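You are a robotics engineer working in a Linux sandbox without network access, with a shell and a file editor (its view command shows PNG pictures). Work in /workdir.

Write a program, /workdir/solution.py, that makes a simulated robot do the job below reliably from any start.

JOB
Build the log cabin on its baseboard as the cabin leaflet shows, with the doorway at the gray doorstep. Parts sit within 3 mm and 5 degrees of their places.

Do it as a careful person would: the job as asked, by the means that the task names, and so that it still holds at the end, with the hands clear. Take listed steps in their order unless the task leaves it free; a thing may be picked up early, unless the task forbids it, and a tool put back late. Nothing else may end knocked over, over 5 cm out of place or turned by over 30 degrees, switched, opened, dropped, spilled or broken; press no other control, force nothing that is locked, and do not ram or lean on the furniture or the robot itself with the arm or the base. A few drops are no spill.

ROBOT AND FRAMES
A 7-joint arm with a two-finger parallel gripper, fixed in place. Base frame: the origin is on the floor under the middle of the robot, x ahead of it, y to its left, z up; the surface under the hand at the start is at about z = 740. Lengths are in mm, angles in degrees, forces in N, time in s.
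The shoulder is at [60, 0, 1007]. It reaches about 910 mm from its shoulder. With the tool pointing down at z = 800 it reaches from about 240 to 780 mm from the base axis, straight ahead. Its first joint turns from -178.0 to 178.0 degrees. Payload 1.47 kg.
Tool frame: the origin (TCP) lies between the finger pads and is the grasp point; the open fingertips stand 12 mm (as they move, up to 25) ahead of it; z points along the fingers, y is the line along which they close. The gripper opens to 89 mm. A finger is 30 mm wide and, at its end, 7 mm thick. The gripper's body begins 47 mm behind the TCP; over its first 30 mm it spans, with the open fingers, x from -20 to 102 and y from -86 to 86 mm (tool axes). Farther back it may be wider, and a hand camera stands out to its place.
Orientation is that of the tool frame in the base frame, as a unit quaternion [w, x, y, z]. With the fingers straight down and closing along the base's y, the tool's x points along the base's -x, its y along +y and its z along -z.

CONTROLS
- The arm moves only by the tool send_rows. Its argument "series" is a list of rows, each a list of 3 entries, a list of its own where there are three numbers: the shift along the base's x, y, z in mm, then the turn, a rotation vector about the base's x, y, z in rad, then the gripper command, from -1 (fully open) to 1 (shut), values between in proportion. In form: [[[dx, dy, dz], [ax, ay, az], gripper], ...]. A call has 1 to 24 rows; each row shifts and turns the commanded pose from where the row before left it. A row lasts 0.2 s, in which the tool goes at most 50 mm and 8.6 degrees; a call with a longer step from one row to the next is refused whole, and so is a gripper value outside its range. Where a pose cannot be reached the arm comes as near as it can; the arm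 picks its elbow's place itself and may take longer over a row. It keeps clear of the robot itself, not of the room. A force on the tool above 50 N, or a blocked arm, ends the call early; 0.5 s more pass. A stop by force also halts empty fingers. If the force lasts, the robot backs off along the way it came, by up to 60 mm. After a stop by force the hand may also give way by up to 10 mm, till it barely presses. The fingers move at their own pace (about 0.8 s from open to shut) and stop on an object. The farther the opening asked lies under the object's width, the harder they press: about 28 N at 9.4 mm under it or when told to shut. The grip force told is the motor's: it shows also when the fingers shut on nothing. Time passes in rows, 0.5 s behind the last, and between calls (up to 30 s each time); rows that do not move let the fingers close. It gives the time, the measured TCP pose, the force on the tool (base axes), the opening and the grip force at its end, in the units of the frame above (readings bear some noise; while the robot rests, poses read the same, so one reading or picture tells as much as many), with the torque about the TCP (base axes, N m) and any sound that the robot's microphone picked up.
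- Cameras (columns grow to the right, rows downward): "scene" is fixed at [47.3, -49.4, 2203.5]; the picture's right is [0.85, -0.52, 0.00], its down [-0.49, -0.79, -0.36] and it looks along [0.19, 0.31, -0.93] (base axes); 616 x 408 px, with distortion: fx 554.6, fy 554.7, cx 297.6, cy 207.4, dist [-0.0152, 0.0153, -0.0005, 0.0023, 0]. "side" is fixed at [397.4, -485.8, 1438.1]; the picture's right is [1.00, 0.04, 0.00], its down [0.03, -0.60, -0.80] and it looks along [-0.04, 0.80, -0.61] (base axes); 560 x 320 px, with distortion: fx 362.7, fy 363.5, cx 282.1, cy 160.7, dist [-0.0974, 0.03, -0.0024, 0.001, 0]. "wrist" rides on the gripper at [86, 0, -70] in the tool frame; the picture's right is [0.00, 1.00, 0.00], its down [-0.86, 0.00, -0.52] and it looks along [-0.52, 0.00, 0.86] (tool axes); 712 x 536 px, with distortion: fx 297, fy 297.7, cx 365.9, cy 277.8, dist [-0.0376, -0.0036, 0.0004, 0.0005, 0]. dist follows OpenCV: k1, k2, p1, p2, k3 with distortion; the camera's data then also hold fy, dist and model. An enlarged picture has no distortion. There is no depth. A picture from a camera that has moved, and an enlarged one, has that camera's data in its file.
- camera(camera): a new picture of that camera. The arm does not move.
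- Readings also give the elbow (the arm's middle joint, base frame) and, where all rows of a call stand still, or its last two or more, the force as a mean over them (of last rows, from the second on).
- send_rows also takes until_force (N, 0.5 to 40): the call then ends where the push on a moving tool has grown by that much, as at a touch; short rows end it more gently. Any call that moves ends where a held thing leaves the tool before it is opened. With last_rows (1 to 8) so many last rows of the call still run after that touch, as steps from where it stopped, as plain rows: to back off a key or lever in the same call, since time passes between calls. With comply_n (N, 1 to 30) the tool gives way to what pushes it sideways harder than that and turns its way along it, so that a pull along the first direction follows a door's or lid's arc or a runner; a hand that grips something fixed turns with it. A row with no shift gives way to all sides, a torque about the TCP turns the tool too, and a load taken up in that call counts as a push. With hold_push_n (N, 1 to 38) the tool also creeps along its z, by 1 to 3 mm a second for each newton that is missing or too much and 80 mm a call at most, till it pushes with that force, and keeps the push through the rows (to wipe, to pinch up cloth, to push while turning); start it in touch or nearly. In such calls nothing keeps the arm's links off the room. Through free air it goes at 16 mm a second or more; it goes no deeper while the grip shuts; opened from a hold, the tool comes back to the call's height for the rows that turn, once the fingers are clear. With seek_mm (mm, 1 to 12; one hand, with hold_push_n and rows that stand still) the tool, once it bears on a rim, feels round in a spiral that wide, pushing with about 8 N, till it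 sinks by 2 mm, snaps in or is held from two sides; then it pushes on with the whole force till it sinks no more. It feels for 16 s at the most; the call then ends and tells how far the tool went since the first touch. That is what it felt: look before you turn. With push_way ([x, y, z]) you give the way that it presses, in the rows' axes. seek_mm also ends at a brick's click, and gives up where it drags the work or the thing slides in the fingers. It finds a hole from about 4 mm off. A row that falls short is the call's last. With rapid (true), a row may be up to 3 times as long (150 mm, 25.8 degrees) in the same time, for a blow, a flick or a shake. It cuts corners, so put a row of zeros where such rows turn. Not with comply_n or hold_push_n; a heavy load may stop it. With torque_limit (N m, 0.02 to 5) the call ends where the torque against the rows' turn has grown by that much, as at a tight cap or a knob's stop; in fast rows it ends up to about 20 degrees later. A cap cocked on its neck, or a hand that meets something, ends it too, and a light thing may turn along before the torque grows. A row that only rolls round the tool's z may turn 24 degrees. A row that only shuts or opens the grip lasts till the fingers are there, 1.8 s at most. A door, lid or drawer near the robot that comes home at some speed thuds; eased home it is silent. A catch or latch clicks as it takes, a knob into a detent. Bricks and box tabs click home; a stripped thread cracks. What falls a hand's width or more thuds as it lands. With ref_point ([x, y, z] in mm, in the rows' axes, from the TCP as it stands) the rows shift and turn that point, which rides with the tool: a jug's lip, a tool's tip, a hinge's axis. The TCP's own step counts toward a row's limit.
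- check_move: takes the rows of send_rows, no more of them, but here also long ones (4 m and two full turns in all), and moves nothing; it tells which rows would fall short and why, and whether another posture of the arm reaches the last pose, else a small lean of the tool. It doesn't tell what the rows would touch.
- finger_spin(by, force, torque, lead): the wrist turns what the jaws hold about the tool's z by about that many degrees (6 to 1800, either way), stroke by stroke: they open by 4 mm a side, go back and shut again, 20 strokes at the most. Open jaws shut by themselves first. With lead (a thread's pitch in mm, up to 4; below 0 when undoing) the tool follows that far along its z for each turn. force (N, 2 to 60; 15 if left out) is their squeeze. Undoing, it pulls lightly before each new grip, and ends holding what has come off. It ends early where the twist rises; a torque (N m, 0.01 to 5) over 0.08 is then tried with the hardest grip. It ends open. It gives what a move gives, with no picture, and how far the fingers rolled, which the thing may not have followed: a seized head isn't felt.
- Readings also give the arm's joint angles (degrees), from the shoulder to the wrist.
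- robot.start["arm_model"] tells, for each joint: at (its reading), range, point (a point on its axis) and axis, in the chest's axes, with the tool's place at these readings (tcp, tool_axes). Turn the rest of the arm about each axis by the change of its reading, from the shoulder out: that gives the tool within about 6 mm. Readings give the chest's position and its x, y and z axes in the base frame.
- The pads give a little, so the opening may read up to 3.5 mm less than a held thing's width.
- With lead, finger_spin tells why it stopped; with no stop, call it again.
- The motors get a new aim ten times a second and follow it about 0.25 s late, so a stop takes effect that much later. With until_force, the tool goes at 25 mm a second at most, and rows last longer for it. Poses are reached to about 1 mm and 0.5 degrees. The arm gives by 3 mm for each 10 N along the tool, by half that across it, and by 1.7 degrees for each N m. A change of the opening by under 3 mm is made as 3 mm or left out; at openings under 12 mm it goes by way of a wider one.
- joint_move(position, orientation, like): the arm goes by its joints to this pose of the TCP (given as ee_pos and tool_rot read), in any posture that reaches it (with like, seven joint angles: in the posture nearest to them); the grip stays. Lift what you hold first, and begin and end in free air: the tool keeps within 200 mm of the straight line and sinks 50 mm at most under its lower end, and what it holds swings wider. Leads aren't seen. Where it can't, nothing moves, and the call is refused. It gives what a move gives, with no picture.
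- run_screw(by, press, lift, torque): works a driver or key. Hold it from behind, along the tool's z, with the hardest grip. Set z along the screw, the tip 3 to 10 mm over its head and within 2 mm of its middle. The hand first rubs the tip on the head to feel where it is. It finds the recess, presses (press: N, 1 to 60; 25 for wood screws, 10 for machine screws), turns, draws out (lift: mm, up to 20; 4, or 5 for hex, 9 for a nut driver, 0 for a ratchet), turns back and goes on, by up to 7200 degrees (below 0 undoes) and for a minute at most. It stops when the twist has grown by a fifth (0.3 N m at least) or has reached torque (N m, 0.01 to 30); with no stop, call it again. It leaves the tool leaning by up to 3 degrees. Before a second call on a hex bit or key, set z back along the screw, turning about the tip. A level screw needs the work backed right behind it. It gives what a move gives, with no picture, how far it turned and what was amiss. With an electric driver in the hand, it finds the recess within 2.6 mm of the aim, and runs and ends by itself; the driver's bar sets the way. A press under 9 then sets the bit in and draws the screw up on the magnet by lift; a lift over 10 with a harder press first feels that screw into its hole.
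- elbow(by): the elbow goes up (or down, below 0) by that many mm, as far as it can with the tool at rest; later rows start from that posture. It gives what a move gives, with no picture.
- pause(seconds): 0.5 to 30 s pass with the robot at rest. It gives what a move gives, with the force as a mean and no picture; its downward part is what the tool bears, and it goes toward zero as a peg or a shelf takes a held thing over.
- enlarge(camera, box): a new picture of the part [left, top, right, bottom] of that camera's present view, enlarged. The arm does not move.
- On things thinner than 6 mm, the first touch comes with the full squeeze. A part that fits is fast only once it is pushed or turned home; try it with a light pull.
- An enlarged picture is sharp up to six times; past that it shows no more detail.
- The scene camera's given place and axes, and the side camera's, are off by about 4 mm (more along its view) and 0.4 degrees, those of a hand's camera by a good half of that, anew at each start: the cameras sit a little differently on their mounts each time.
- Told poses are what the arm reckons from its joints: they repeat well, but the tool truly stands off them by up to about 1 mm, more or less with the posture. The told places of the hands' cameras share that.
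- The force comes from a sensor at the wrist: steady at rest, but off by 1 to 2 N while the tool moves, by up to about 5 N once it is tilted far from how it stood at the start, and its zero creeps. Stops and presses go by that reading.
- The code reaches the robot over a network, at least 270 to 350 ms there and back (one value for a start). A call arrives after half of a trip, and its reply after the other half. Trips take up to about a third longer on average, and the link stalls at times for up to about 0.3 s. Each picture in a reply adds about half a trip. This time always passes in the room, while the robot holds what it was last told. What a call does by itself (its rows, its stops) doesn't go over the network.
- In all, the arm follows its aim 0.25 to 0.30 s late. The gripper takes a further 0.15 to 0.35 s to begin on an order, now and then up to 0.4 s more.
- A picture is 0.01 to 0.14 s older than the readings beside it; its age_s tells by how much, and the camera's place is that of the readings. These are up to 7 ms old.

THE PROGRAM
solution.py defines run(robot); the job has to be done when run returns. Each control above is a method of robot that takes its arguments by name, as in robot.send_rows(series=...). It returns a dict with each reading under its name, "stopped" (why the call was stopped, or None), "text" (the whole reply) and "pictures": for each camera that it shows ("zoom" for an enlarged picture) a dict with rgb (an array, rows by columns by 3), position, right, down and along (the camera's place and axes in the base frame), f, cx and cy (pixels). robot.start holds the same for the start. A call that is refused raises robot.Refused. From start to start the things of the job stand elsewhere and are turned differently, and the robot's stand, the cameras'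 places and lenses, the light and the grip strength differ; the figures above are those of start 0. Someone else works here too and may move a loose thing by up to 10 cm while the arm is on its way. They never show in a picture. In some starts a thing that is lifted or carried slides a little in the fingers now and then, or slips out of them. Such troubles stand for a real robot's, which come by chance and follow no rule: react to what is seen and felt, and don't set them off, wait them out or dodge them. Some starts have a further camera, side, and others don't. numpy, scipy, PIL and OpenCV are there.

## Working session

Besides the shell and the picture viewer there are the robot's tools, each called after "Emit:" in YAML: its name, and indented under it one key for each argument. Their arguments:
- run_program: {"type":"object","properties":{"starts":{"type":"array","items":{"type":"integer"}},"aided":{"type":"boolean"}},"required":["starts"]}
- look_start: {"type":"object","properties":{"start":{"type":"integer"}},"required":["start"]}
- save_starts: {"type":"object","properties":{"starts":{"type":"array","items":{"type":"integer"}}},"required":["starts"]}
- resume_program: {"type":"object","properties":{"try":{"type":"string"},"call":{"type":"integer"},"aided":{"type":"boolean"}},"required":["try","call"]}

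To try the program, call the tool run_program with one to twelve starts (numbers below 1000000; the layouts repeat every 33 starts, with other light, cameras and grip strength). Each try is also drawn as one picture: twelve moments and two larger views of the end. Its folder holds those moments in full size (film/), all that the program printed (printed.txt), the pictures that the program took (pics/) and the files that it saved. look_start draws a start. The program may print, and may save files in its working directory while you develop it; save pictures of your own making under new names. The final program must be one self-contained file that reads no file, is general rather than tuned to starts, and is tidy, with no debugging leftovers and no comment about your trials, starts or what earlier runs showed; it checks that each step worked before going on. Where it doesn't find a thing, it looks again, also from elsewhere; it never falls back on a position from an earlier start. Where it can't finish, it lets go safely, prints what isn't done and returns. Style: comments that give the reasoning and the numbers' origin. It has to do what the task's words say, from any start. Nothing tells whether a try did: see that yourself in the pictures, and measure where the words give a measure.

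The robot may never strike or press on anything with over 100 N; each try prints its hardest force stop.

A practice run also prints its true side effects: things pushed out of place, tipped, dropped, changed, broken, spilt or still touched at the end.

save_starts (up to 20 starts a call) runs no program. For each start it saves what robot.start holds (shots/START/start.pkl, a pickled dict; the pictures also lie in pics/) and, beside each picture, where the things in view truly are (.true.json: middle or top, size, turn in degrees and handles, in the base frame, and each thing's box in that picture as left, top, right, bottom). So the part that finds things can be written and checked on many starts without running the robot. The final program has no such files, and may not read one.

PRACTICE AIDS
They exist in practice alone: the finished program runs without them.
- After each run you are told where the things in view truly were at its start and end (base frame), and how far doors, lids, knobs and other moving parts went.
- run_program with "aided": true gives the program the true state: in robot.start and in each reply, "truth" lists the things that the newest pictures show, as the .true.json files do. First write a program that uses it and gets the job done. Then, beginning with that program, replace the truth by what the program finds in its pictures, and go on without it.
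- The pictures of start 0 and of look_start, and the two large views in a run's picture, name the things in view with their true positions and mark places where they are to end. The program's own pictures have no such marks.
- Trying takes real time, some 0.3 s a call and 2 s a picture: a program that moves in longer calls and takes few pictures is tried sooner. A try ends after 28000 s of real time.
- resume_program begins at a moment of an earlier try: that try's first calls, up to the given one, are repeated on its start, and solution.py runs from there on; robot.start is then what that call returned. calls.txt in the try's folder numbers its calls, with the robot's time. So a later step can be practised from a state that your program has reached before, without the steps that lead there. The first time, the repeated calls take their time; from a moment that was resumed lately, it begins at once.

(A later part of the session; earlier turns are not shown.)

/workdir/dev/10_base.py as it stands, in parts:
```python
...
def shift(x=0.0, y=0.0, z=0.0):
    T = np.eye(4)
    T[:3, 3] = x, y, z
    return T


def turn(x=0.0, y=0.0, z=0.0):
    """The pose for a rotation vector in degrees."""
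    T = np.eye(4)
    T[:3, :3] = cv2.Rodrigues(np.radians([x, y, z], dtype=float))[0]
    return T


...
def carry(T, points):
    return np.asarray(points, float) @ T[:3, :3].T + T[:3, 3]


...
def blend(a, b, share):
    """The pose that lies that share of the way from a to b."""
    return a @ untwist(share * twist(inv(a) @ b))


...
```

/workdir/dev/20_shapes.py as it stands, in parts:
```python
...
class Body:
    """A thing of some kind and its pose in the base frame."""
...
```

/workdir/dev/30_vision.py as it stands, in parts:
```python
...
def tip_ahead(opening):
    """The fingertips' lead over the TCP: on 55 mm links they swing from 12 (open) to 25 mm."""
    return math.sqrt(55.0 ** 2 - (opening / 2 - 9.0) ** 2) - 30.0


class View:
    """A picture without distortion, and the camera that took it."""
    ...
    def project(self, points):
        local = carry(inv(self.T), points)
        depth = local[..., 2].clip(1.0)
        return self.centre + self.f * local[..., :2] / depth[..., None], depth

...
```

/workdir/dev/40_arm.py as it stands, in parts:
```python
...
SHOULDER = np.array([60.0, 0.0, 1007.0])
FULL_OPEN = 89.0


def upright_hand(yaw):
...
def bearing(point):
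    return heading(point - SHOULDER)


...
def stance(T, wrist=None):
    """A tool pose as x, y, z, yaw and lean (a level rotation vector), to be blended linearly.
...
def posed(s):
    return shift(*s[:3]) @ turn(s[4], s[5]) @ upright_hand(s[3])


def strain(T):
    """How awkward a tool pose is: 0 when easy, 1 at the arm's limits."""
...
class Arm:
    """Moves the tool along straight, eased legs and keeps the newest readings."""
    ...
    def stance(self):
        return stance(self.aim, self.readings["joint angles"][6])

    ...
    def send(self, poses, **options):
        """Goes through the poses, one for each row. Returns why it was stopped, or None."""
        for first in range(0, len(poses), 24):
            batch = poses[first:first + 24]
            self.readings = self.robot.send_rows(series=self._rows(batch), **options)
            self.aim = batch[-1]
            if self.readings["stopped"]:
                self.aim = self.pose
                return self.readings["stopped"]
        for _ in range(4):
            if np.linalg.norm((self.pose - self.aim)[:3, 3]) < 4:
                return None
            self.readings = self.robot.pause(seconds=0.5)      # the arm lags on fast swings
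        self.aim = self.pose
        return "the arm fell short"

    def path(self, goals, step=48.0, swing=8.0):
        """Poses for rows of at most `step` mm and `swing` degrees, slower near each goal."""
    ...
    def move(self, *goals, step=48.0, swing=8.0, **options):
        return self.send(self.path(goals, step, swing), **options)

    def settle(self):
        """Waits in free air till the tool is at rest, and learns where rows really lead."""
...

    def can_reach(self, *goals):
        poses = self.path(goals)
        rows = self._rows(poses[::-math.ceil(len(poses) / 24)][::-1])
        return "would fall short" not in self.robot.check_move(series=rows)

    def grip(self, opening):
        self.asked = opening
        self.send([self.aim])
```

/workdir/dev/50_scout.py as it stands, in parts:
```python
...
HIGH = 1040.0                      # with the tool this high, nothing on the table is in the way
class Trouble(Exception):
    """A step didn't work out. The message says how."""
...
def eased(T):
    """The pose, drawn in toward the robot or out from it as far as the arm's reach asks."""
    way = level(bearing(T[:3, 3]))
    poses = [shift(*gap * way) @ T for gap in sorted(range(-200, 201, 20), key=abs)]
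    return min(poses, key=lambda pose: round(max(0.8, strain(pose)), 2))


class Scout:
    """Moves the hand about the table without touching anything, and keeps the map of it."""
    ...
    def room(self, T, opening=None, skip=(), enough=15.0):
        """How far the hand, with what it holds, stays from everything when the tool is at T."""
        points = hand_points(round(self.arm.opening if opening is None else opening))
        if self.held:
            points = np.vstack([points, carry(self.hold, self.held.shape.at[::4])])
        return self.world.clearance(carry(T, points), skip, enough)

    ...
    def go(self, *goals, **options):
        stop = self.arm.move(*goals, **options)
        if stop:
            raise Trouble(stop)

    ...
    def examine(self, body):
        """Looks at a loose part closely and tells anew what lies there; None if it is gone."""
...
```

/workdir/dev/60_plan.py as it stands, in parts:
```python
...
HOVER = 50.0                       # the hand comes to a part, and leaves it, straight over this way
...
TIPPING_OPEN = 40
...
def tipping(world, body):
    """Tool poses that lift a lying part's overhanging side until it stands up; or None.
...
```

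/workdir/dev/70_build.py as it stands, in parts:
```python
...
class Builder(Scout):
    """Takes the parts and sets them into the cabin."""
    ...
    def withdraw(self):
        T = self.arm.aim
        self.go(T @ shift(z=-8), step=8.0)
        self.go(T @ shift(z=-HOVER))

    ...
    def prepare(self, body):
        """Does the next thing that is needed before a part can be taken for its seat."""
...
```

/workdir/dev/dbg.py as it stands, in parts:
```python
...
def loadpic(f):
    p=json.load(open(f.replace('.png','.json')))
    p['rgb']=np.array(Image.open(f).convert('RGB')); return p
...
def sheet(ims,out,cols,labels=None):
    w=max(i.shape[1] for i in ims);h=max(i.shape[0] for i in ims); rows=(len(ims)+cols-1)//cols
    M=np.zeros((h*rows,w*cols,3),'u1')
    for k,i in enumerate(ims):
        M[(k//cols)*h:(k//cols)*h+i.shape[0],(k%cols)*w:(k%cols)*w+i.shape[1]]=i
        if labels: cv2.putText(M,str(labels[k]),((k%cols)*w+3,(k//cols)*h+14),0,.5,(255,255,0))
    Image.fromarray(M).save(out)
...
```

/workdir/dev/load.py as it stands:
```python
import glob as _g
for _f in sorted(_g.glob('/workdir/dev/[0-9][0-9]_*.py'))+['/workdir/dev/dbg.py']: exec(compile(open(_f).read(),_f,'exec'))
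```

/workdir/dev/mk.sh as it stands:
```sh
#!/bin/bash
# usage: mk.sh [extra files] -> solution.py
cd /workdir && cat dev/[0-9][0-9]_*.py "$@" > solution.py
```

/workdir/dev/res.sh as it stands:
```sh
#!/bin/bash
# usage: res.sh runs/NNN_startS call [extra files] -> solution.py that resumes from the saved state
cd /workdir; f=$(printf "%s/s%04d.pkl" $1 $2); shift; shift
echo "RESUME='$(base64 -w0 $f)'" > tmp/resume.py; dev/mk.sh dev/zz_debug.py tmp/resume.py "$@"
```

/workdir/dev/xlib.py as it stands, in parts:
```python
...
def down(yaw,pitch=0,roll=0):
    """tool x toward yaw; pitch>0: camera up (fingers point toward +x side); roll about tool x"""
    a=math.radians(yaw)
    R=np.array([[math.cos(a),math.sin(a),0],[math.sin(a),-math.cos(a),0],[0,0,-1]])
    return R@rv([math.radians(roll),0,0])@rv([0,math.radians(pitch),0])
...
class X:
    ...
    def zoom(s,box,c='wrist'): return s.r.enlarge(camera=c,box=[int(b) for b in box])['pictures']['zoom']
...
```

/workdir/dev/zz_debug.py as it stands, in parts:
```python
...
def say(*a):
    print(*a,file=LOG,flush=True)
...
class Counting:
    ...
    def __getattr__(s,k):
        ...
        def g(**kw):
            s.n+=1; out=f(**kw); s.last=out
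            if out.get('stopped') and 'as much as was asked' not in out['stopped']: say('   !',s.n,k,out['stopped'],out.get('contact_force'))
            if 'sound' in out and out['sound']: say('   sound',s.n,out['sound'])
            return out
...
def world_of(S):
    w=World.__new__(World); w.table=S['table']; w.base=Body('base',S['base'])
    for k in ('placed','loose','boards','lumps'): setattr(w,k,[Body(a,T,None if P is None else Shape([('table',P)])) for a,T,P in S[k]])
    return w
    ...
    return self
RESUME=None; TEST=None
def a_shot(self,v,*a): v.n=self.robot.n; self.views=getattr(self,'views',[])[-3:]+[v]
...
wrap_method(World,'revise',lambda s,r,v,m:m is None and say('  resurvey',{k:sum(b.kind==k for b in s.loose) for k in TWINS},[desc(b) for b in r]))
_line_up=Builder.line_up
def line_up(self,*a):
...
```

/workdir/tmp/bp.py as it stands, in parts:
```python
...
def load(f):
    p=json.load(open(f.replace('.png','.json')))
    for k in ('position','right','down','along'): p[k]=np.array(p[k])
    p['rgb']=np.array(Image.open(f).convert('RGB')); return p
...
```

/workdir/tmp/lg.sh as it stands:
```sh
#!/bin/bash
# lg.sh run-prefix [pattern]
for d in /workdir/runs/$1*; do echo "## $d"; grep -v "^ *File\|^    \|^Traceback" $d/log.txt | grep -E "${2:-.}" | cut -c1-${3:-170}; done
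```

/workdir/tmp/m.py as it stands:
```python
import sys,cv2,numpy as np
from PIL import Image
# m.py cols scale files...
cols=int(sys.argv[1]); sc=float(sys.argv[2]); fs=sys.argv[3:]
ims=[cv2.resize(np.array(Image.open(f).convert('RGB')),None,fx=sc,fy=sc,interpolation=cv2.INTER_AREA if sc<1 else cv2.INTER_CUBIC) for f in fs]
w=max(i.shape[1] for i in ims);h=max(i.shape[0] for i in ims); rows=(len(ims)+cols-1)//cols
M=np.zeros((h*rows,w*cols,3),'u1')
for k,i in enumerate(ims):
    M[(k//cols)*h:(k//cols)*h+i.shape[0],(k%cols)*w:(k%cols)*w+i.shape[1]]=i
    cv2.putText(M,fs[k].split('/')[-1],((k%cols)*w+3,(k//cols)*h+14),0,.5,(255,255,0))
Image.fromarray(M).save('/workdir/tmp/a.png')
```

View /workdir/runs/017_start0/film.png

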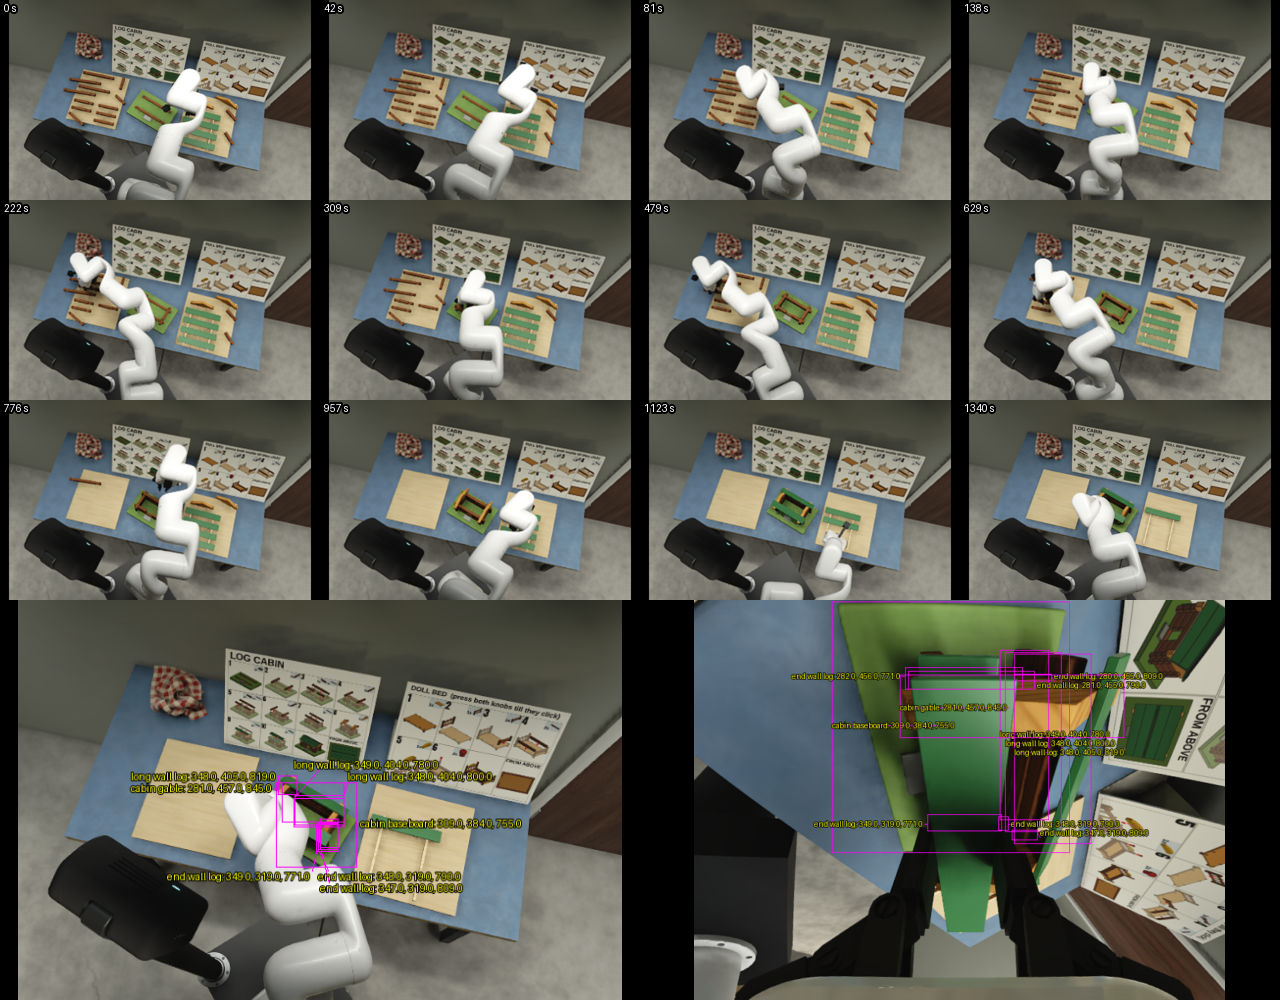

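```bash
cd /workdir; sed -n '/^532/,/^600/p' runs/017_start0/log.txt | head -16 | cut -c1-170; ls runs/017_start0/o05[4-9]*; python3 tmp/m.py 2 0.9 $(ls runs/017_start0/o05[4-9]* | head -4)
```

```text
532 == right gable of course 7 off 0.24 [-0.6 -0.1 -0.3 -0.1  0.3 -0. ] m 0.59 t 952
532 fetch lower back slat
538  examine slat [413.1 103.7 761.6] yaw 132.3 pitch -0.0 roll -0.0 m 0.51
546  pick slat [412.8 103.3 761.6] yaw 132.0 pitch -0.0 roll -0.0 m 0.74 hold [-12.    0.   23.3] lean 0 open 44.6 -> 32.8
549  line_up dhold [-0.15, 0.37, -0.59, -0.01, 0.12, 0.06] m 0.75 dbase [0.18, 0.01, -0.1] m 0.44
554  seated h 1.9
560 == lower back slat off 0.41 [-0.7  1.  -0.3 -0.4  0.1 -0.3] m 0.76 t 1003
560 fetch lower front slat
567  examine slat [455.  142.  761.6] yaw 132.3 pitch -0.0 roll -0.0 m 0.53
576  pick slat [454.7 141.5 761.6] yaw 132.1 pitch -0.0 roll -0.0 m 0.74 hold [-12.    0.   23.3] lean 0 open 44.6 -> 32.8
580  line_up dhold [-0.56, 0.37, -0.82, -0.01, -1.31, 0.13] m 0.77 dbase [0.02, 1.34, -0.07] m 0.75
586  line_up dhold [0.4, -0.01, -0.56, 0.0, -1.11, 0.07] m 0.77 dbase [-0.37, 0.65, 0.11] m 0.69
592  line_up dhold [0.26, -0.04, -0.09, 0.01, -1.74, -0.14] m 0.77 dbase [0.0, -0.01, -0.09] m 0.61
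TROUBLE the lower front slat doesn't go in
  resurvey {'long': 0, 'end': 0, 'slat': 2, 'door': 0, 'gable': 0} []
630 fetch lower front slat
runs/017_start0/o0549.jpg
runs/017_start0/o0557.jpg
runs/017_start0/o0560.jpg
runs/017_start0/o0580.jpg
runs/017_start0/o0586.jpg
runs/017_start0/o0592.jpg
```

View /workdir/tmp/a.png

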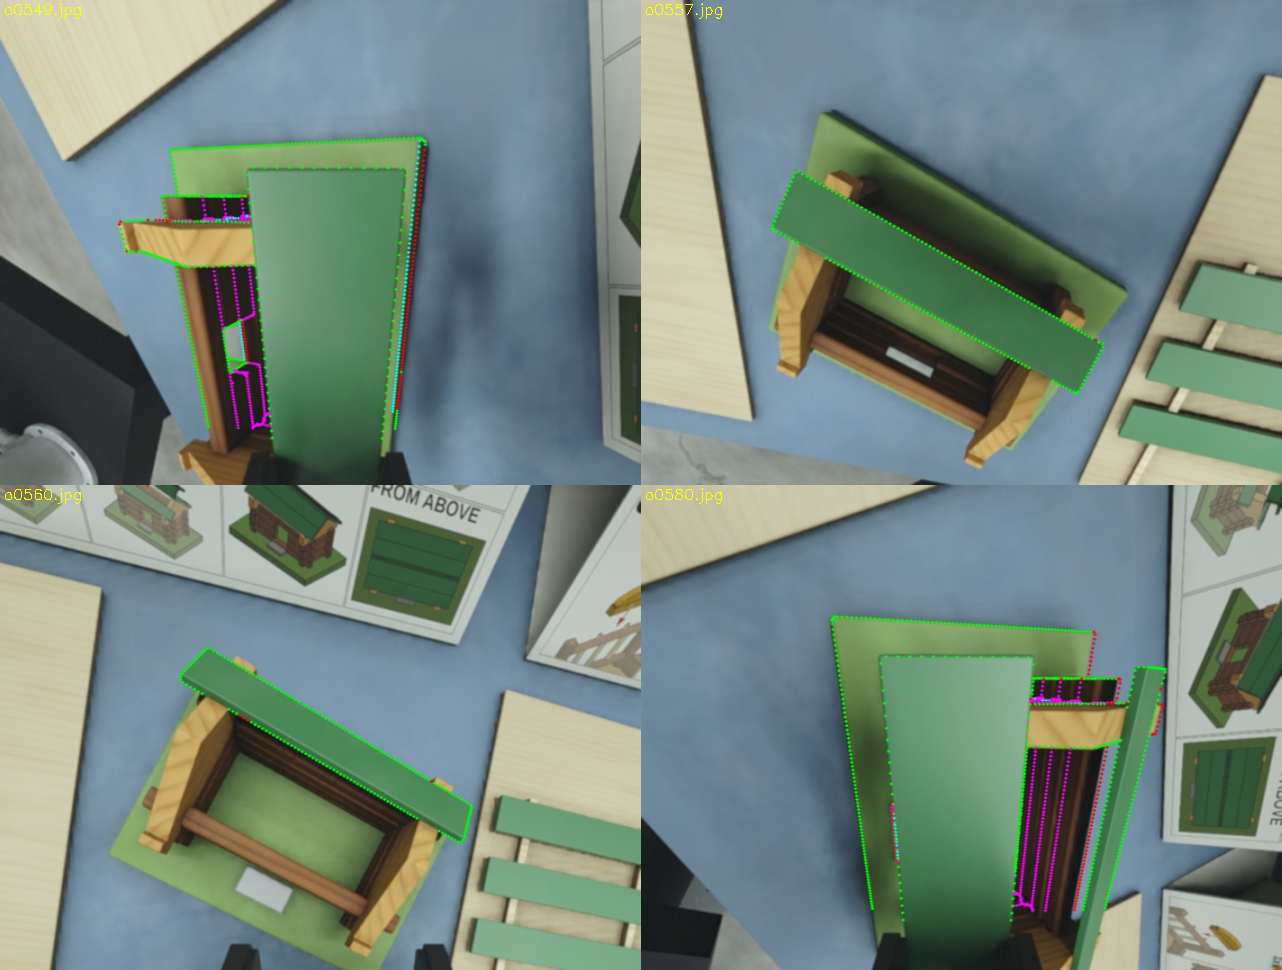

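```bash
cd /workdir; tmp/lg.sh 017_start28 "." 120 | sed -n '/fetch right door of course 4/,$p' | head -24;  tmp/lg.sh 017_start5 "." 150 | tail -12; tail -7 runs/017_start5/calls.txt;  tail -7 runs/017_start1/calls.txt; head -c 600 runs/017_start1/log.txt; ls runs/017_start1
```

```text
320 fetch right door of course 4
326  examine door [608.4 127.5 747.8] yaw 50.3 pitch -0.0 roll 90.0 m 0.67
334  pick door [608.5 127.4 747.8] yaw 50.1 pitch -0.0 roll 90.0 m 0.65 hold [13.   0.  25.5] lean 10 open 35.5 -> 20.2
340  put door [534.7  84.8 757.6] yaw 45.5 pitch 0.0 roll 90.1 m 0.65
347  examine door [534.9  84.9 756.8] yaw 45.5 pitch -0.0 roll 90.0 m 0.71
354  tip at [542.6  77.4 778.1] lean 45
360  examine door [523.8  95.  756.8] yaw 45.5 pitch -0.0 roll 90.0 m 0.75
369  pick door [523.9  94.9 756.8] yaw 45.4 pitch -0.0 roll 90.0 m 0.71 hold [13.   0.  20.3] lean 0 open 31.5 -> 19.4
375  put door [535.5  85.6 756.9] yaw 45.7 pitch -0.1 roll 90.0 m 0.71
383  examine door [535.8  85.7 756.8] yaw 45.7 pitch -0.0 roll 90.0 m 0.72
390  tip at [543.5  78.2 778.1] lean 45
397  examine door [524.6  96.4 756.8] yaw 45.6 pitch -0.0 roll 90.0 m 0.75
405  pick door [524.6  96.2 756.8] yaw 45.5 pitch -0.0 roll 90.0 m 0.70 hold [13.   0.  20.3] lean 0 open 31.5 -> 19.4
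411  put door [535.8  84.8 756.9] yaw 45.4 pitch 0.1 roll 89.8 m 0.70
418  examine door [536.   85.1 756.8] yaw 45.5 pitch -0.0 roll 90.0 m 0.71
425  tip at [543.7  77.6 778.1] lean 45
432  examine door [525.2  94.9 756.8] yaw 45.6 pitch -0.0 roll 90.0 m 0.75
440  pick door [525.1  94.8 756.8] yaw 45.5 pitch -0.0 roll 90.0 m 0.70 hold [13.   0.  20.3] lean 0 open 31.5 -> 19.4
446  put door [535.1  84.9 756.9] yaw 45.7 pitch 0.1 roll 89.9 m 0.70
453  examine door [535.9  85.2 756.8] yaw 45.8 pitch -0.0 roll 90.0 m 0.72
460  tip at [543.6  77.7 778.1] lean 45
467  examine door [525.3  95.8 756.8] yaw 45.9 pitch -0.0 roll 90.0 m 0.76
475  pick door [525.4  95.7 756.8] yaw 45.9 pitch -0.0 roll 90.0 m 0.69 hold [13.   0.  20.3] lean 0 open 31.5 -> 19.4
481  put door [535.7  85.3 757. ] yaw 45.8 pitch 0.0 roll 90.3 m 0.69
321  line_up dhold [0.64, 0.18, -0.24, -0.0, 0.08, 0.08] m 0.61 dbase [0.4, 0.9, 0.13] m 0.75
326  seated h 0.1
333 == left door of course 4 off 0.58 [-1.6 -0.7  0.2  0.   0.4  0.2] m 0.71 t 592
333 fetch right door of course 4
TROUBLE the arm fell short
341 fetch right door of course 4
TROUBLE the arm fell short
349 fetch right door of course 4
TROUBLE the arm fell short
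<run_path>.Trouble: the arm fell short
During handling of the above exception, another exception occurred:
<run_path>.Trouble: the arm fell short
356 622.1 s pause
357 623.4 s pause
358 624.6 s send_rows
359 625.9 s pause
360 627.2 s pause
361 628.5 s pause
362 629.9 s pause
44 72.6 s pause
45 72.9 s enlarge
46 78.5 s send_rows
47 79.8 s pause
48 81.0 s pause
49 82.3 s pause
50 83.6 s pause
Traceback (most recent call last):
  File "solution.py", line 1733, in run
    else: _run(Counting(robot))
          ~~~~^^^^^^^^^^^^^^^^^
  File "solution.py", line 1642, in run
    Builder(robot).build(seats)
    ~~~~~~~~~~~~~~~~~~~~^^^^^^^
  File "solution.py", line 1617, in build
    self.map_table()
    ~~~~~~~~~~~~~~^^
  File "solution.py", line 1676, in g
    r=f(self,*a,**k); after(self,r,*a,**k); return r
  File "solution.py", line 1139, in map_table
    views.append(self.look(base.T[:3, 3], 170.0, 270.0, ahead + swing, sight))
film
film.png
log.txt
pics
printed.txt
solution.py
```

```bash
cd /workdir; python3 - <<'E'
s=open('dev/zz_debug.py').read()
s=s.replace("_line_up=Builder.line_up","""_send=Arm.send
def send(self,poses,**k):
    j0=self.readings['joint angles']; s0=self.stance
    r=_send(self,poses,**k)
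    if r and 'short' in r: say('   short: from',s0,j0,'\\n   to',stance(poses[-1]),'strain %.2f'%max(map(strain,poses)),'\\n   at',self.stance,self.readings['joint angles'],self.readings['contact_force'])
    return r
Arm.send=send
_line_up=Builder.line_up""",1)
s=s.replace("if 'sound' in out","if k=='send_rows' and VERBOSE: say(s.n,out['text'][:VERBOSE])\n            if 'sound' in out")
s=s.replace("RESUME=None;","VERBOSE=0; RESUME=None;")
open('dev/zz_debug.py','w').write(s)
E
cat > tmp/x1.py <<'E'
VERBOSE=700
def leaflet_seats(): return []
E
dev/mk.sh dev/zz_debug.py tmp/x1.py
```

```text
(no output)
```

Emit:
run_program:
  starts: [1]

```text
start 1: the program ran to its end; ended at 87 s after 51 calls; force stops 0; side effects: none; picture: runs/018_start1/film.png
truly, at the start (base frame, mm): cabin baseboard middle [410.0, 372.0, 755.0], turned -43.0 degrees; end wall log middle [-14.0, 467.0, 747.0], turned -50.0 degrees; end wall log middle [137.0, 392.0, 759.0], turned 127.0 degrees; doorway log middle [329.0, 482.0, 747.0], turned -130.0 degrees; doorway log middle [322.0, 563.0, 759.0], turned 48.0 degrees; long wall log middle [133.0, 577.0, 759.0], turned -42.0 degrees; end wall log middle [49.0, 532.0, 759.0], turned -42.0 degrees; end wall log middle [158.0, 435.0, 759.0], turned -42.0 degrees; doorway log middle [566.0, -98.0, 750.0], turned -37.0 degrees; doorway log middle [738.0, 26.0, 747.0], turned 65.0 degrees; long wall log middle [163.0, 611.0, 759.0], turned -42.0 degrees; end wall log middle [79.0, 566.0, 759.0], turned -42.0 degrees; end wall log middle [188.0, 469.0, 759.0], turned -42.0 degrees; long wall log middle [193.0, 645.0, 759.0], turned -42.0 degrees; long wall log middle [251.0, 718.0, 747.0], turned -40.0 degrees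; cabin gable middle [619.0, 227.0, 775.0], turned -44.0 degrees
truly, at the end (base frame, mm): cabin baseboard middle [410.0, 372.0, 755.0], turned -43.0 degrees; end wall log middle [-14.0, 467.0, 747.0], turned -50.0 degrees; end wall log middle [137.0, 392.0, 759.0], turned 127.0 degrees; doorway log middle [329.0, 482.0, 747.0], turned -130.0 degrees; doorway log middle [322.0, 563.0, 759.0], turned 48.0 degrees; long wall log middle [133.0, 577.0, 759.0], turned -42.0 degrees; end wall log middle [49.0, 532.0, 759.0], turned -42.0 degrees; end wall log middle [158.0, 435.0, 759.0], turned -42.0 degrees; doorway log middle [566.0, -98.0, 750.0], turned -37.0 degrees; doorway log middle [738.0, 26.0, 747.0], turned 65.0 degrees; long wall log middle [163.0, 611.0, 759.0], turned -42.0 degrees; end wall log middle [79.0, 566.0, 759.0], turned -42.0 degrees; end wall log middle [188.0, 469.0, 759.0], turned -42.0 degrees; long wall log middle [193.0, 645.0, 759.0], turned -42.0 degrees; long wall log middle [251.0, 718.0, 747.0], turned -40.0 degrees; cabin gable middle [619.0, 227.0, 775.0], turned -44.0 degrees
ap_table()
    ~~~~~~~~~~~~~~^^
  File "solution.py", line 1677, in g
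    r=f(self,*a,**k); after(self,r,*a,**k); return r
  File "solution.py", line 1139, in map_table
    views.append(self.look(base.T[:3, 3], 170.0, 270.0, ahead + swing, sight))
                 ~~~~~~~~~^^^^^^^^^^^^^^^^^^^^^^^^^^^^^^^^^^^^^^^^^^^^^^^^^^^
  File "solution.py", line 1078, in look
    self.travel(T)
    ~~~~~~~~~~~^^^
  File "solution.py", line 1053, in travel
    return self.go(*way)
           ~~~~~~~^^^^^^
  File "solution.py", line 1059, in go
    raise Trouble(stop)
<run_path>.Trouble: the arm fell short
```

```bash
cd /workdir; grep -B8 -A3 "short:" runs/018_start1/log.txt | cut -c1-700 | tail -24
```

```text
opening: 88.8
grip_force: 0.0
joint angles: [175.0, -49.2, -89.9, 107.0, -62.9, 90.4, 108.8]
elbow: [285.9, 33.0, 1198.9]
out of reach, approached as far as the arm can: row 19 (row 19: joint 1 at its end (1 is at the shoulder); short by 4.0 mm and 3.0 degrees)
joints allow a turn about the tool's z of: [70.0, -280.0]
chest position: [0.0, 0.1, 1006.9]
chest axes: [[1.0, 0.0, 0.0], [0.0, 1.0, 0.0], [0.0, 0.0, 1.0]]
   short: from [474.6 291.4 930.2 119.5  18.1  13.9] [138.0, -63.3, -86.7, 107.8, -42.8, 74.6, -58.0] 
   to [325.9 439.7 930.2 -29.3 -13.8 -18.1] strain 0.00 
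   at [344.6 418.5 930.8  -9.5  -9.3 -13.8] [175.0, -49.2, -89.9, 107.0, -62.9, 90.4, 108.8] [-0.2, 0.4, -0.3]
Traceback (most recent call last):
```

```bash
cd /workdir; grep -E "^ee_pos|^joint angles|^elbow" runs/018_start1/log.txt | paste - - - | sed 's/joint angles//; s/ee_pos//' | cut -c1-150; python3 - <<'E'
import pickle
s=pickle.load(open('/workdir/shots/0/start.pkl','rb'))
print(s['arm_model'])
E
```

```text
: [-78.1, 549.0, 1064.8]	: [98.2, 13.3, 11.5, 86.3, -13.0, 76.2, 67.2]	elbow: [33.1, 114.9, 1279.8]
: [84.8, 385.3, 1064.0]	: [92.9, -24.7, -1.7, 127.2, -9.2, 70.0, 49.0]	elbow: [64.9, -74.9, 1295.1]
: [247.9, 223.0, 1064.2]	: [83.3, -51.4, -20.7, 141.1, -20.9, 78.4, 26.2]	elbow: [54.9, -198.9, 1228.0]
: [410.3, 61.1, 1064.5]	: [77.1, -55.4, -45.7, 129.9, -36.0, 83.2, -1.2]	elbow: [47.0, -223.1, 1203.9]
: [573.3, -102.6, 1064.7]	: [95.7, -49.7, -77.1, 95.5, -43.3, 86.2, -26.4]	elbow: [131.9, -209.9, 1206.1]
: [708.1, 32.1, 1065.3]	: [143.3, -51.7, -100.8, 59.2, -47.6, 90.7, -21.9]	elbow: [280.2, -100.0, 1181.0]
: [545.2, 194.3, 1065.0]	: [122.7, -39.5, -78.2, 101.2, -39.6, 77.6, 4.2]	elbow: [200.0, -122.0, 1240.0]
: [382.1, 357.9, 1065.2]	: [130.5, -29.5, -66.5, 111.4, -32.4, 72.4, 27.3]	elbow: [178.0, -65.2, 1272.0]
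: [220.6, 521.2, 1064.8]	: [126.1, 8.4, -54.9, 97.7, 1.8, 67.7, 26.7]	elbow: [52.2, 83.9, 1292.1]
: [57.6, 630.0, 1051.8]	: [131.6, 22.5, -47.8, 87.8, 10.5, 58.9, 41.0]	elbow: [-7.1, 133.9, 1263.9]
: [313.2, 278.4, 901.3]	: [95.4, -46.3, -58.3, 163.9, -86.7, 31.2, 63.0]	elbow: [123.0, -187.9, 1229.0]
: [410.8, 376.0, 961.7]	: [170.8, -37.1, -106.0, 94.1, -32.5, 85.3, 25.1]	elbow: [254.0, 20.1, 1232.0]
: [382.4, 300.9, 943.5]	: [120.0, -52.6, -68.0, 140.4, -65.4, 57.5, -35.6]	elbow: [212.1, -167.1, 1201.2]
: [474.4, 290.6, 930.1]	: [138.1, -63.4, -86.7, 107.8, -42.7, 74.6, -58.0]	elbow: [289.1, -135.0, 1141.0]
: [344.6, 417.7, 930.6]	: [175.0, -49.2, -89.9, 107.0, -62.9, 90.4, 108.8]	elbow: [285.9, 33.0, 1198.9]
{'at': [44.76, -13.62, -6.63, 115.75, -1.57, 77.79, -141.32], 'range': [[-175.0, 175.0], [-116.0, 118.0], [-175.0, 175.0], [-3.0, 181.0], [-175.0, 175.0], [-95.0, 178.0], [-175.0, 175.0]], 'point': [[60.0, 0.0, 0.0], [60.0, 0.0, 0.0], [11.0, -48.6, 284.8], [51.3, -17.2, 297.0], [326.8, 200.4, 300.3], [326.8, 200.4, 300.3], [386.1, 247.9, 203.3]], 'axis': [[0.0, 0.0, 1.0], [-0.7042, 0.71, 0.0], [-0.1672, -0.1658, 0.9719], [-0.6198, 0.7843, 0.0272], [0.7633, 0.6105, -0.2115], [-0.6246, 0.781, 0.0004], [-0.0003, 0.0003, -1.0]], 'slides': [False, False, False, False, False, False, False], 'tcp': [386.1, 248.0, 53.5], 'tool_axes': [[-1.0, 0.0005, 0.0003], [0.0005, 1.0, 0.0003], [-0.0003, 0.0003, -1.0]]}
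```

```bash
cd /workdir; cat > tmp/x1.py <<'E'
def leaflet_seats(): return []
_travel=Scout.travel
def travel(self,goal):
    _travel(self,goal)
    r=self.arm.readings; j=r['joint angles']
    if abs(j[2])>45:
        o=self.robot.elbow(by=200)
        say(self.robot.n,'bearing %.0f'%bearing(goal[:3,3]),j,'->',o['joint angles'],'dt %.1f'%(o['clock']-r['clock']),'dpos',np.array(o['ee_pos'])-r['ee_pos'],o['stopped'],[k for k in o if k not in r], o['text'][:60].replace('\n','|'))
        self.arm.readings=o
Scout.travel=travel
E
dev/mk.sh dev/zz_debug.py tmp/x1.py
```

```text
(no output)
```

Emit:
run_program:
  starts: [1]

```text
start 1: the program ran to its end; ended at 93 s after 57 calls; force stops 0; side effects: none; picture: runs/019_start1/film.png
truly, at the start (base frame, mm): cabin baseboard middle [410.0, 372.0, 755.0], turned -43.0 degrees; end wall log middle [-14.0, 467.0, 747.0], turned -50.0 degrees; end wall log middle [137.0, 392.0, 759.0], turned 127.0 degrees; doorway log middle [329.0, 482.0, 747.0], turned -130.0 degrees; doorway log middle [322.0, 563.0, 759.0], turned 48.0 degrees; long wall log middle [133.0, 577.0, 759.0], turned -42.0 degrees; end wall log middle [49.0, 532.0, 759.0], turned -42.0 degrees; end wall log middle [158.0, 435.0, 759.0], turned -42.0 degrees; doorway log middle [566.0, -98.0, 750.0], turned -37.0 degrees; doorway log middle [738.0, 26.0, 747.0], turned 65.0 degrees; long wall log middle [163.0, 611.0, 759.0], turned -42.0 degrees; end wall log middle [79.0, 566.0, 759.0], turned -42.0 degrees; end wall log middle [188.0, 469.0, 759.0], turned -42.0 degrees; long wall log middle [193.0, 645.0, 759.0], turned -42.0 degrees; long wall log middle [251.0, 718.0, 747.0], turned -40.0 degrees; cabin gable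 middle [619.0, 227.0, 775.0], turned -44.0 degrees
truly, at the end (base frame, mm): cabin baseboard middle [410.0, 372.0, 755.0], turned -43.0 degrees; end wall log middle [-14.0, 467.0, 747.0], turned -50.0 degrees; end wall log middle [137.0, 392.0, 759.0], turned 127.0 degrees; doorway log middle [329.0, 482.0, 747.0], turned -130.0 degrees; doorway log middle [322.0, 563.0, 759.0], turned 48.0 degrees; long wall log middle [133.0, 577.0, 759.0], turned -42.0 degrees; end wall log middle [49.0, 532.0, 759.0], turned -42.0 degrees; end wall log middle [158.0, 435.0, 759.0], turned -42.0 degrees; doorway log middle [566.0, -98.0, 750.0], turned -37.0 degrees; doorway log middle [738.0, 26.0, 747.0], turned 65.0 degrees; long wall log middle [163.0, 611.0, 759.0], turned -42.0 degrees; end wall log middle [79.0, 566.0, 759.0], turned -42.0 degrees; end wall log middle [188.0, 469.0, 759.0], turned -42.0 degrees; long wall log middle [193.0, 645.0, 759.0], turned -42.0 degrees; long wall log middle [251.0, 718.0, 747.0], turned -40.0 degrees; cabin gable middle [619.0, 227.0, 775.0], turned -44.0 degrees
```

```bash
cd /workdir; cut -c1-330 runs/019_start1/log.txt
```

```text
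13 bearing 10 [77.1, -55.4, -45.8, 129.8, -36.0, 83.3, -1.5] -> [29.3, -33.4, -18.1, 132.4, -4.3, 70.2, -30.7] dt 1.8 dpos [-0.3  0.6 -0.3] None ['out of reach, approached as far as the arm can'] clock: 21.0|ee_pos: [410.8, 61.2, 1064.5]|tool_rot: [-0.037,
44 bearing 35 [81.2, 24.3, -63.9, 107.4, 44.5, 76.2, -118.3] -> [55.6, 14.1, -32.4, 108.9, 31.9, 68.4, -110.1] dt 1.6 dpos [ 0.  -0.4 -0.2] None ['out of reach, approached as far as the arm can'] clock: 70.5|ee_pos: [474.4, 290.2, 930.1]|tool_rot: [-0.181,
57 map base [409.3 373.2 755.8] yaw -42.9 pitch -0.0 roll 0.0 m 0.76 mount [-0.35, -1.33, 1.87, 0.07, 0.14, -0.06] tz 740.3 boards 2 lumps 2 {'long': 4, 'end': 6, 'slat': 4, 'door': 4, 'gable': 2}
```

```bash
cd /workdir; python3 - <<'E'
s=open('dev/40_arm.py').read()
s=s.replace('''            if self.readings["stopped"]:
                self.aim = self.pose
                return self.readings["stopped"]
''','''            if self.readings["stopped"] or "out of reach" in self.readings["text"]:
                self.aim = self.pose
                return self.readings["stopped"] or SHORT
''')
s=s.replace('return "the arm fell short"','return SHORT')
s=s.replace('FULL_OPEN = 89.0\n','FULL_OPEN = 89.0\nSHORT = "the arm fell short"\n')
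a=s.index('    def can_reach'); b=s.index('    def grip(')
s=s[:a]+'''    def raise_elbow(self):
        """Rows let the elbow drift aside (joint 3 shows it), till some joint comes to its end."""
        for _ in range(3):
            if abs(self.readings["joint angles"][2]) > 35:
                self.readings = self.robot.elbow(by=200)
                self.aim = blend(self.aim, self.pose, 0.5)

'''+s[b:]
open('dev/40_arm.py','w').write(s)
s=open('dev/50_scout.py').read()
a=s.index('    def travel'); b=s.index('    def go(')
s=s[:a]+'''    def way_to(self, goal):
        """The lowest free way to the goal: up, across and down."""
        start = self.arm.aim
        if self.world is None:
            return shift(z=max(0.0, HIGH - start[2, 3])) @ start, goal
        margin = min(self.room(start), self.room(goal)) - 2
        ease = max(0.97, strain(start), strain(goal)) + 0.02
        middle = posed((self.arm.stance + stance(goal)) / 2)
        ways = [[goal]]
        for height in np.arange(min(start[2, 3], goal[2, 3]), HIGH + 100, 25.0):
            a, b, c = (eased(shift(z=max(0.0, height - T[2, 3])) @ T) for T in (start, middle, goal))
            ways += [[a, c, goal], [a, b, c, goal]]
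        for way in ways:
            poses = self.arm.path(way, step=15.0, swing=6.0)
            if all(strain(T) < ease for T in poses) and all(self.room(T) > margin for T in poses):
                return way
        raise Trouble("there is no free way for the hand")

    def travel(self, goal):
        for _ in range(3):
            stop = self.arm.move(*self.way_to(goal))
            if stop not in (None, SHORT):
                break
            self.arm.raise_elbow()
            if not stop:
                return
        raise Trouble(stop)

'''+s[b:]
open('dev/50_scout.py','w').write(s)
E
cat > tmp/x2.py <<'E'
def snap(b,name,box=(250,300,480,470)):
    b.arm.settle(); p=b.robot.enlarge(camera='wrist',box=list(box))['pictures']['zoom']
    cv2.imwrite(name+'.jpg',(255*(np.asarray(p['rgb'])/255)**.6).astype('u1')[...,::-1]); say(name,b.arm.readings['contact_force'])
def TEST(b):
    w=b.world
    body=next(x for x in w.loose if x.kind=='door' and not x.upright)
    body=b.examine(body); b.prepare(body)
    body=b.examine(w.loose[-1])
    way=tipping(w,body)
    for bd in w.boards: say('in board',carry(inv(bd.T),body.middle))
    b.arm.grip(TIPPING_OPEN); b.travel(way[0]@shift(z=-HOVER)); b.go(way[0]@shift(z=-20)); b.go(way[0],step=4.0,until_force=5)
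    snap(b,'t0')
    for k in range(5):
        b.arm.send(way[1+4*k:5+4*k],until_force=8); snap(b,'t%d'%(k+1))
    b.withdraw()
E
ls runs/017_start28/*.pkl | head -1; dev/res.sh runs/017_start28 $(ls runs/017_start28/s*.pkl | head -1 | sed 's/.*s0*\([0-9]*\).pkl/\1/') tmp/x2.py
```

```text
runs/017_start28/s0059.pkl
```

Emit:
resume_program:
  try: "017_start28"
  call: 59

```text
start 28: the program ran to its end; ended at 180 s after 49 calls; force stops 0; side effects: none; picture: runs/020_start28/film.png
truly, at the start (base frame, mm): cabin baseboard middle [254.0, 441.0, 755.0], turned -48.0 degrees; end wall log middle [-151.0, 683.0, 756.0], turned 136.0 degrees; end wall log middle [9.0, 507.0, 759.0], turned -45.0 degrees; doorway log middle [165.0, 573.0, 759.0], turned -143.0 degrees; doorway log middle [233.0, 680.0, 759.0], turned -30.0 degrees; long wall log middle [25.0, 682.0, 759.0], turned -45.0 degrees; end wall log middle [-62.0, 642.0, 759.0], turned -45.0 degrees; end wall log middle [41.0, 539.0, 759.0], turned -45.0 degrees; doorway log middle [500.0, 33.0, 757.0], turned -82.0 degrees; doorway log middle [608.0, 128.0, 747.0], turned -130.0 degrees; long wall log middle [57.0, 714.0, 759.0], turned -45.0 degrees; end wall log middle [-30.0, 674.0, 759.0], turned -45.0 degrees; end wall log middle [73.0, 571.0, 759.0], turned -45.0 degrees; long wall log middle [88.0, 746.0, 759.0], turned -45.0 degrees; long wall log middle [120.0, 778.0, 759.0], turned -45.0 degrees; cabin gable middle [509.0, 331.0, 775.0], turned -44.0 degrees
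truly, at the end (base frame, mm): cabin baseboard middle [254.0, 441.0, 755.0], turned -48.0 degrees; end wall log middle [-151.0, 683.0, 756.0], turned 136.0 degrees; end wall log middle [9.0, 507.0, 759.0], turned -45.0 degrees; doorway log middle [165.0, 573.0, 759.0], turned -143.0 degrees; doorway log middle [233.0, 680.0, 759.0], turned -30.0 degrees; long wall log middle [25.0, 682.0, 759.0], turned -45.0 degrees; end wall log middle [-62.0, 642.0, 759.0], turned -45.0 degrees; end wall log middle [41.0, 539.0, 759.0], turned -45.0 degrees; doorway log middle [501.0, 33.0, 757.0], turned -82.0 degrees; doorway log middle [535.0, 106.0, 756.0], turned -134.0 degrees; long wall log middle [57.0, 714.0, 759.0], turned -45.0 degrees; end wall log middle [-30.0, 674.0, 759.0], turned -45.0 degrees; end wall log middle [73.0, 571.0, 759.0], turned -45.0 degrees; long wall log middle [88.0, 746.0, 759.0], turned -45.0 degrees; long wall log middle [120.0, 778.0, 759.0], turned -45.0 degrees; cabin gable middle [509.0, 331.0, 775.0], turned -44.0 degrees
```

```bash
cd /workdir; d=$(ls -d runs/020*); cut -c1-150 $d/log.txt; python3 tmp/m.py 3 0.6 $d/t?.jpg
```

```text
65  examine door [608.5 127.3 747.8] yaw 50.3 pitch -0.0 roll 90.0 m 0.70
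73  pick door [608.8 127.6 747.8] yaw 50.1 pitch -0.0 roll 90.0 m 0.63 hold [13.   0.  25.5] lean 10 open 35.5 -> 20.2
79  put door [545.9  95.8 757.6] yaw 45.7 pitch 0.1 roll 90.0 m 0.63
85  examine door [546.1  95.5 756.8] yaw 45.8 pitch -0.0 roll 90.0 m 0.71
in board [743.4 -46.   15.9]
in board [141.2 -47.1  16.3]
t0 [-0.5, -0.2, -0.1]
t1 [-0.1, -0.1, 0.0]
t2 [-0.3, -0.1, -0.1]
t3 [-0.2, 0.0, -0.1]
t4 [-0.4, 0.0, 0.0]
t5 [-0.2, 0.0, -0.1]
```

View /workdir/tmp/a.png

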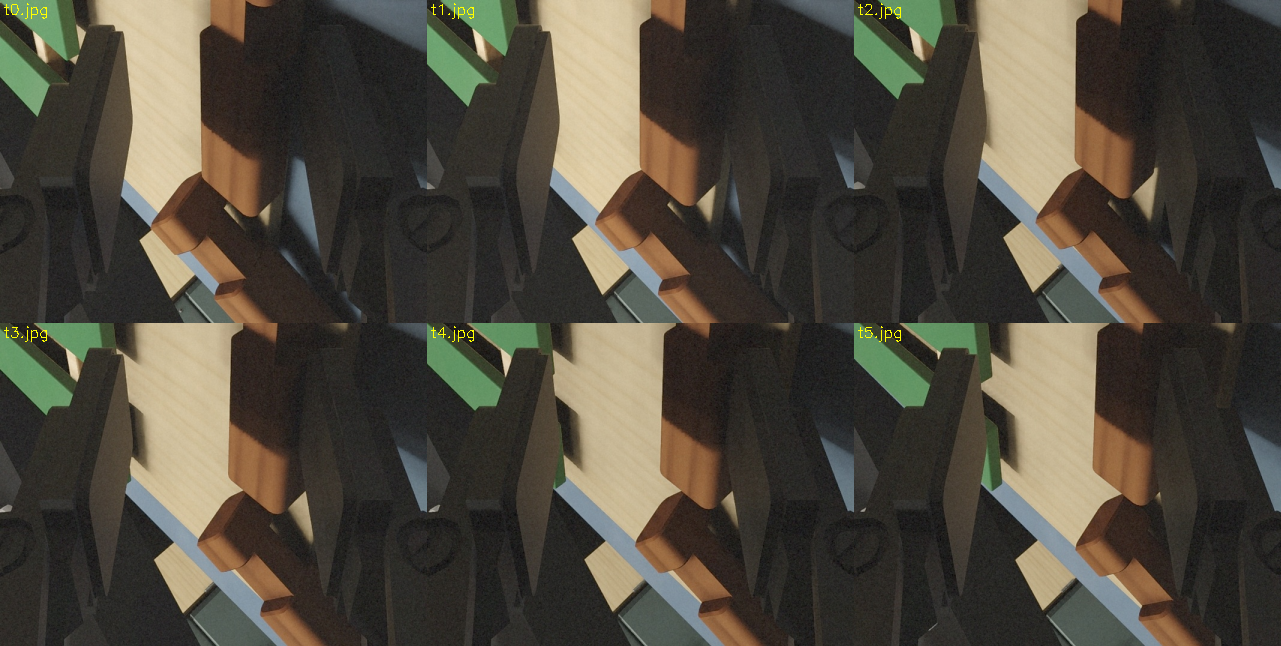

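```bash
cd /workdir; ls runs/020_start28/pics | grep zoom | tail -14 | tr '\n' ' '; cat > tmp/t17.py <<'E'
exec(open('/workdir/dev/load.py').read())
S=pickle.load(open('runs/017_start28/s0059.pkl','rb')); w=world_of(S)
fs=sorted(glob.glob('runs/020_start28/pics/*zoom.png'))[-6:]
ims=[]
for f in (fs[0],fs[2]):
    v=View(loadpic(f),40,S['mount'],S['cast'])
    b=Body('door',shift(546.1,95.5,756.8)@turn(z=45.8)@turn(x=90))
    im=(255*(v.rgb/255)**.5).astype('u1').copy()
    def dots(P,c):
        for u in v.project(P)[0]: cv2.circle(im,tuple(int(x) for x in u),1,c,-1)
    dots(carry(b.T,b.shape.at),(255,255,0))
    t=tip_ahead(40)
    for s in (-1,1):
        P=[(x,s*y,t) for x in np.linspace(-15,15,11) for y in (20,27)]+[(x,s*20,t-k) for x in (-15,15) for k in range(0,40,2)]
        dots(carry(v.tool,P),(0,255,255))
    L=carry(inv(v.tool),b.points); print(L.min(0),L.max(0), L[L[:,1].argmax()])
    ims.append(im)
sheet(ims,'tmp/a.png',2)
E
python3 tmp/t17.py
```

```text
108_zoom.json 108_zoom.png 115_zoom.json 115_zoom.png 119_zoom.json 119_zoom.png 122_zoom.json 122_zoom.png 125_zoom.json 125_zoom.png 129_zoom.json 129_zoom.png 132_zoom.json 132_zoom.png [-36.96  -3.65  12.34] [38.06 17.33 33.34] [-36.14  17.33  21.94]
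[-37.66   5.08  14.35] [37.36 26.06 35.35] [-36.84  26.06  23.95]
```

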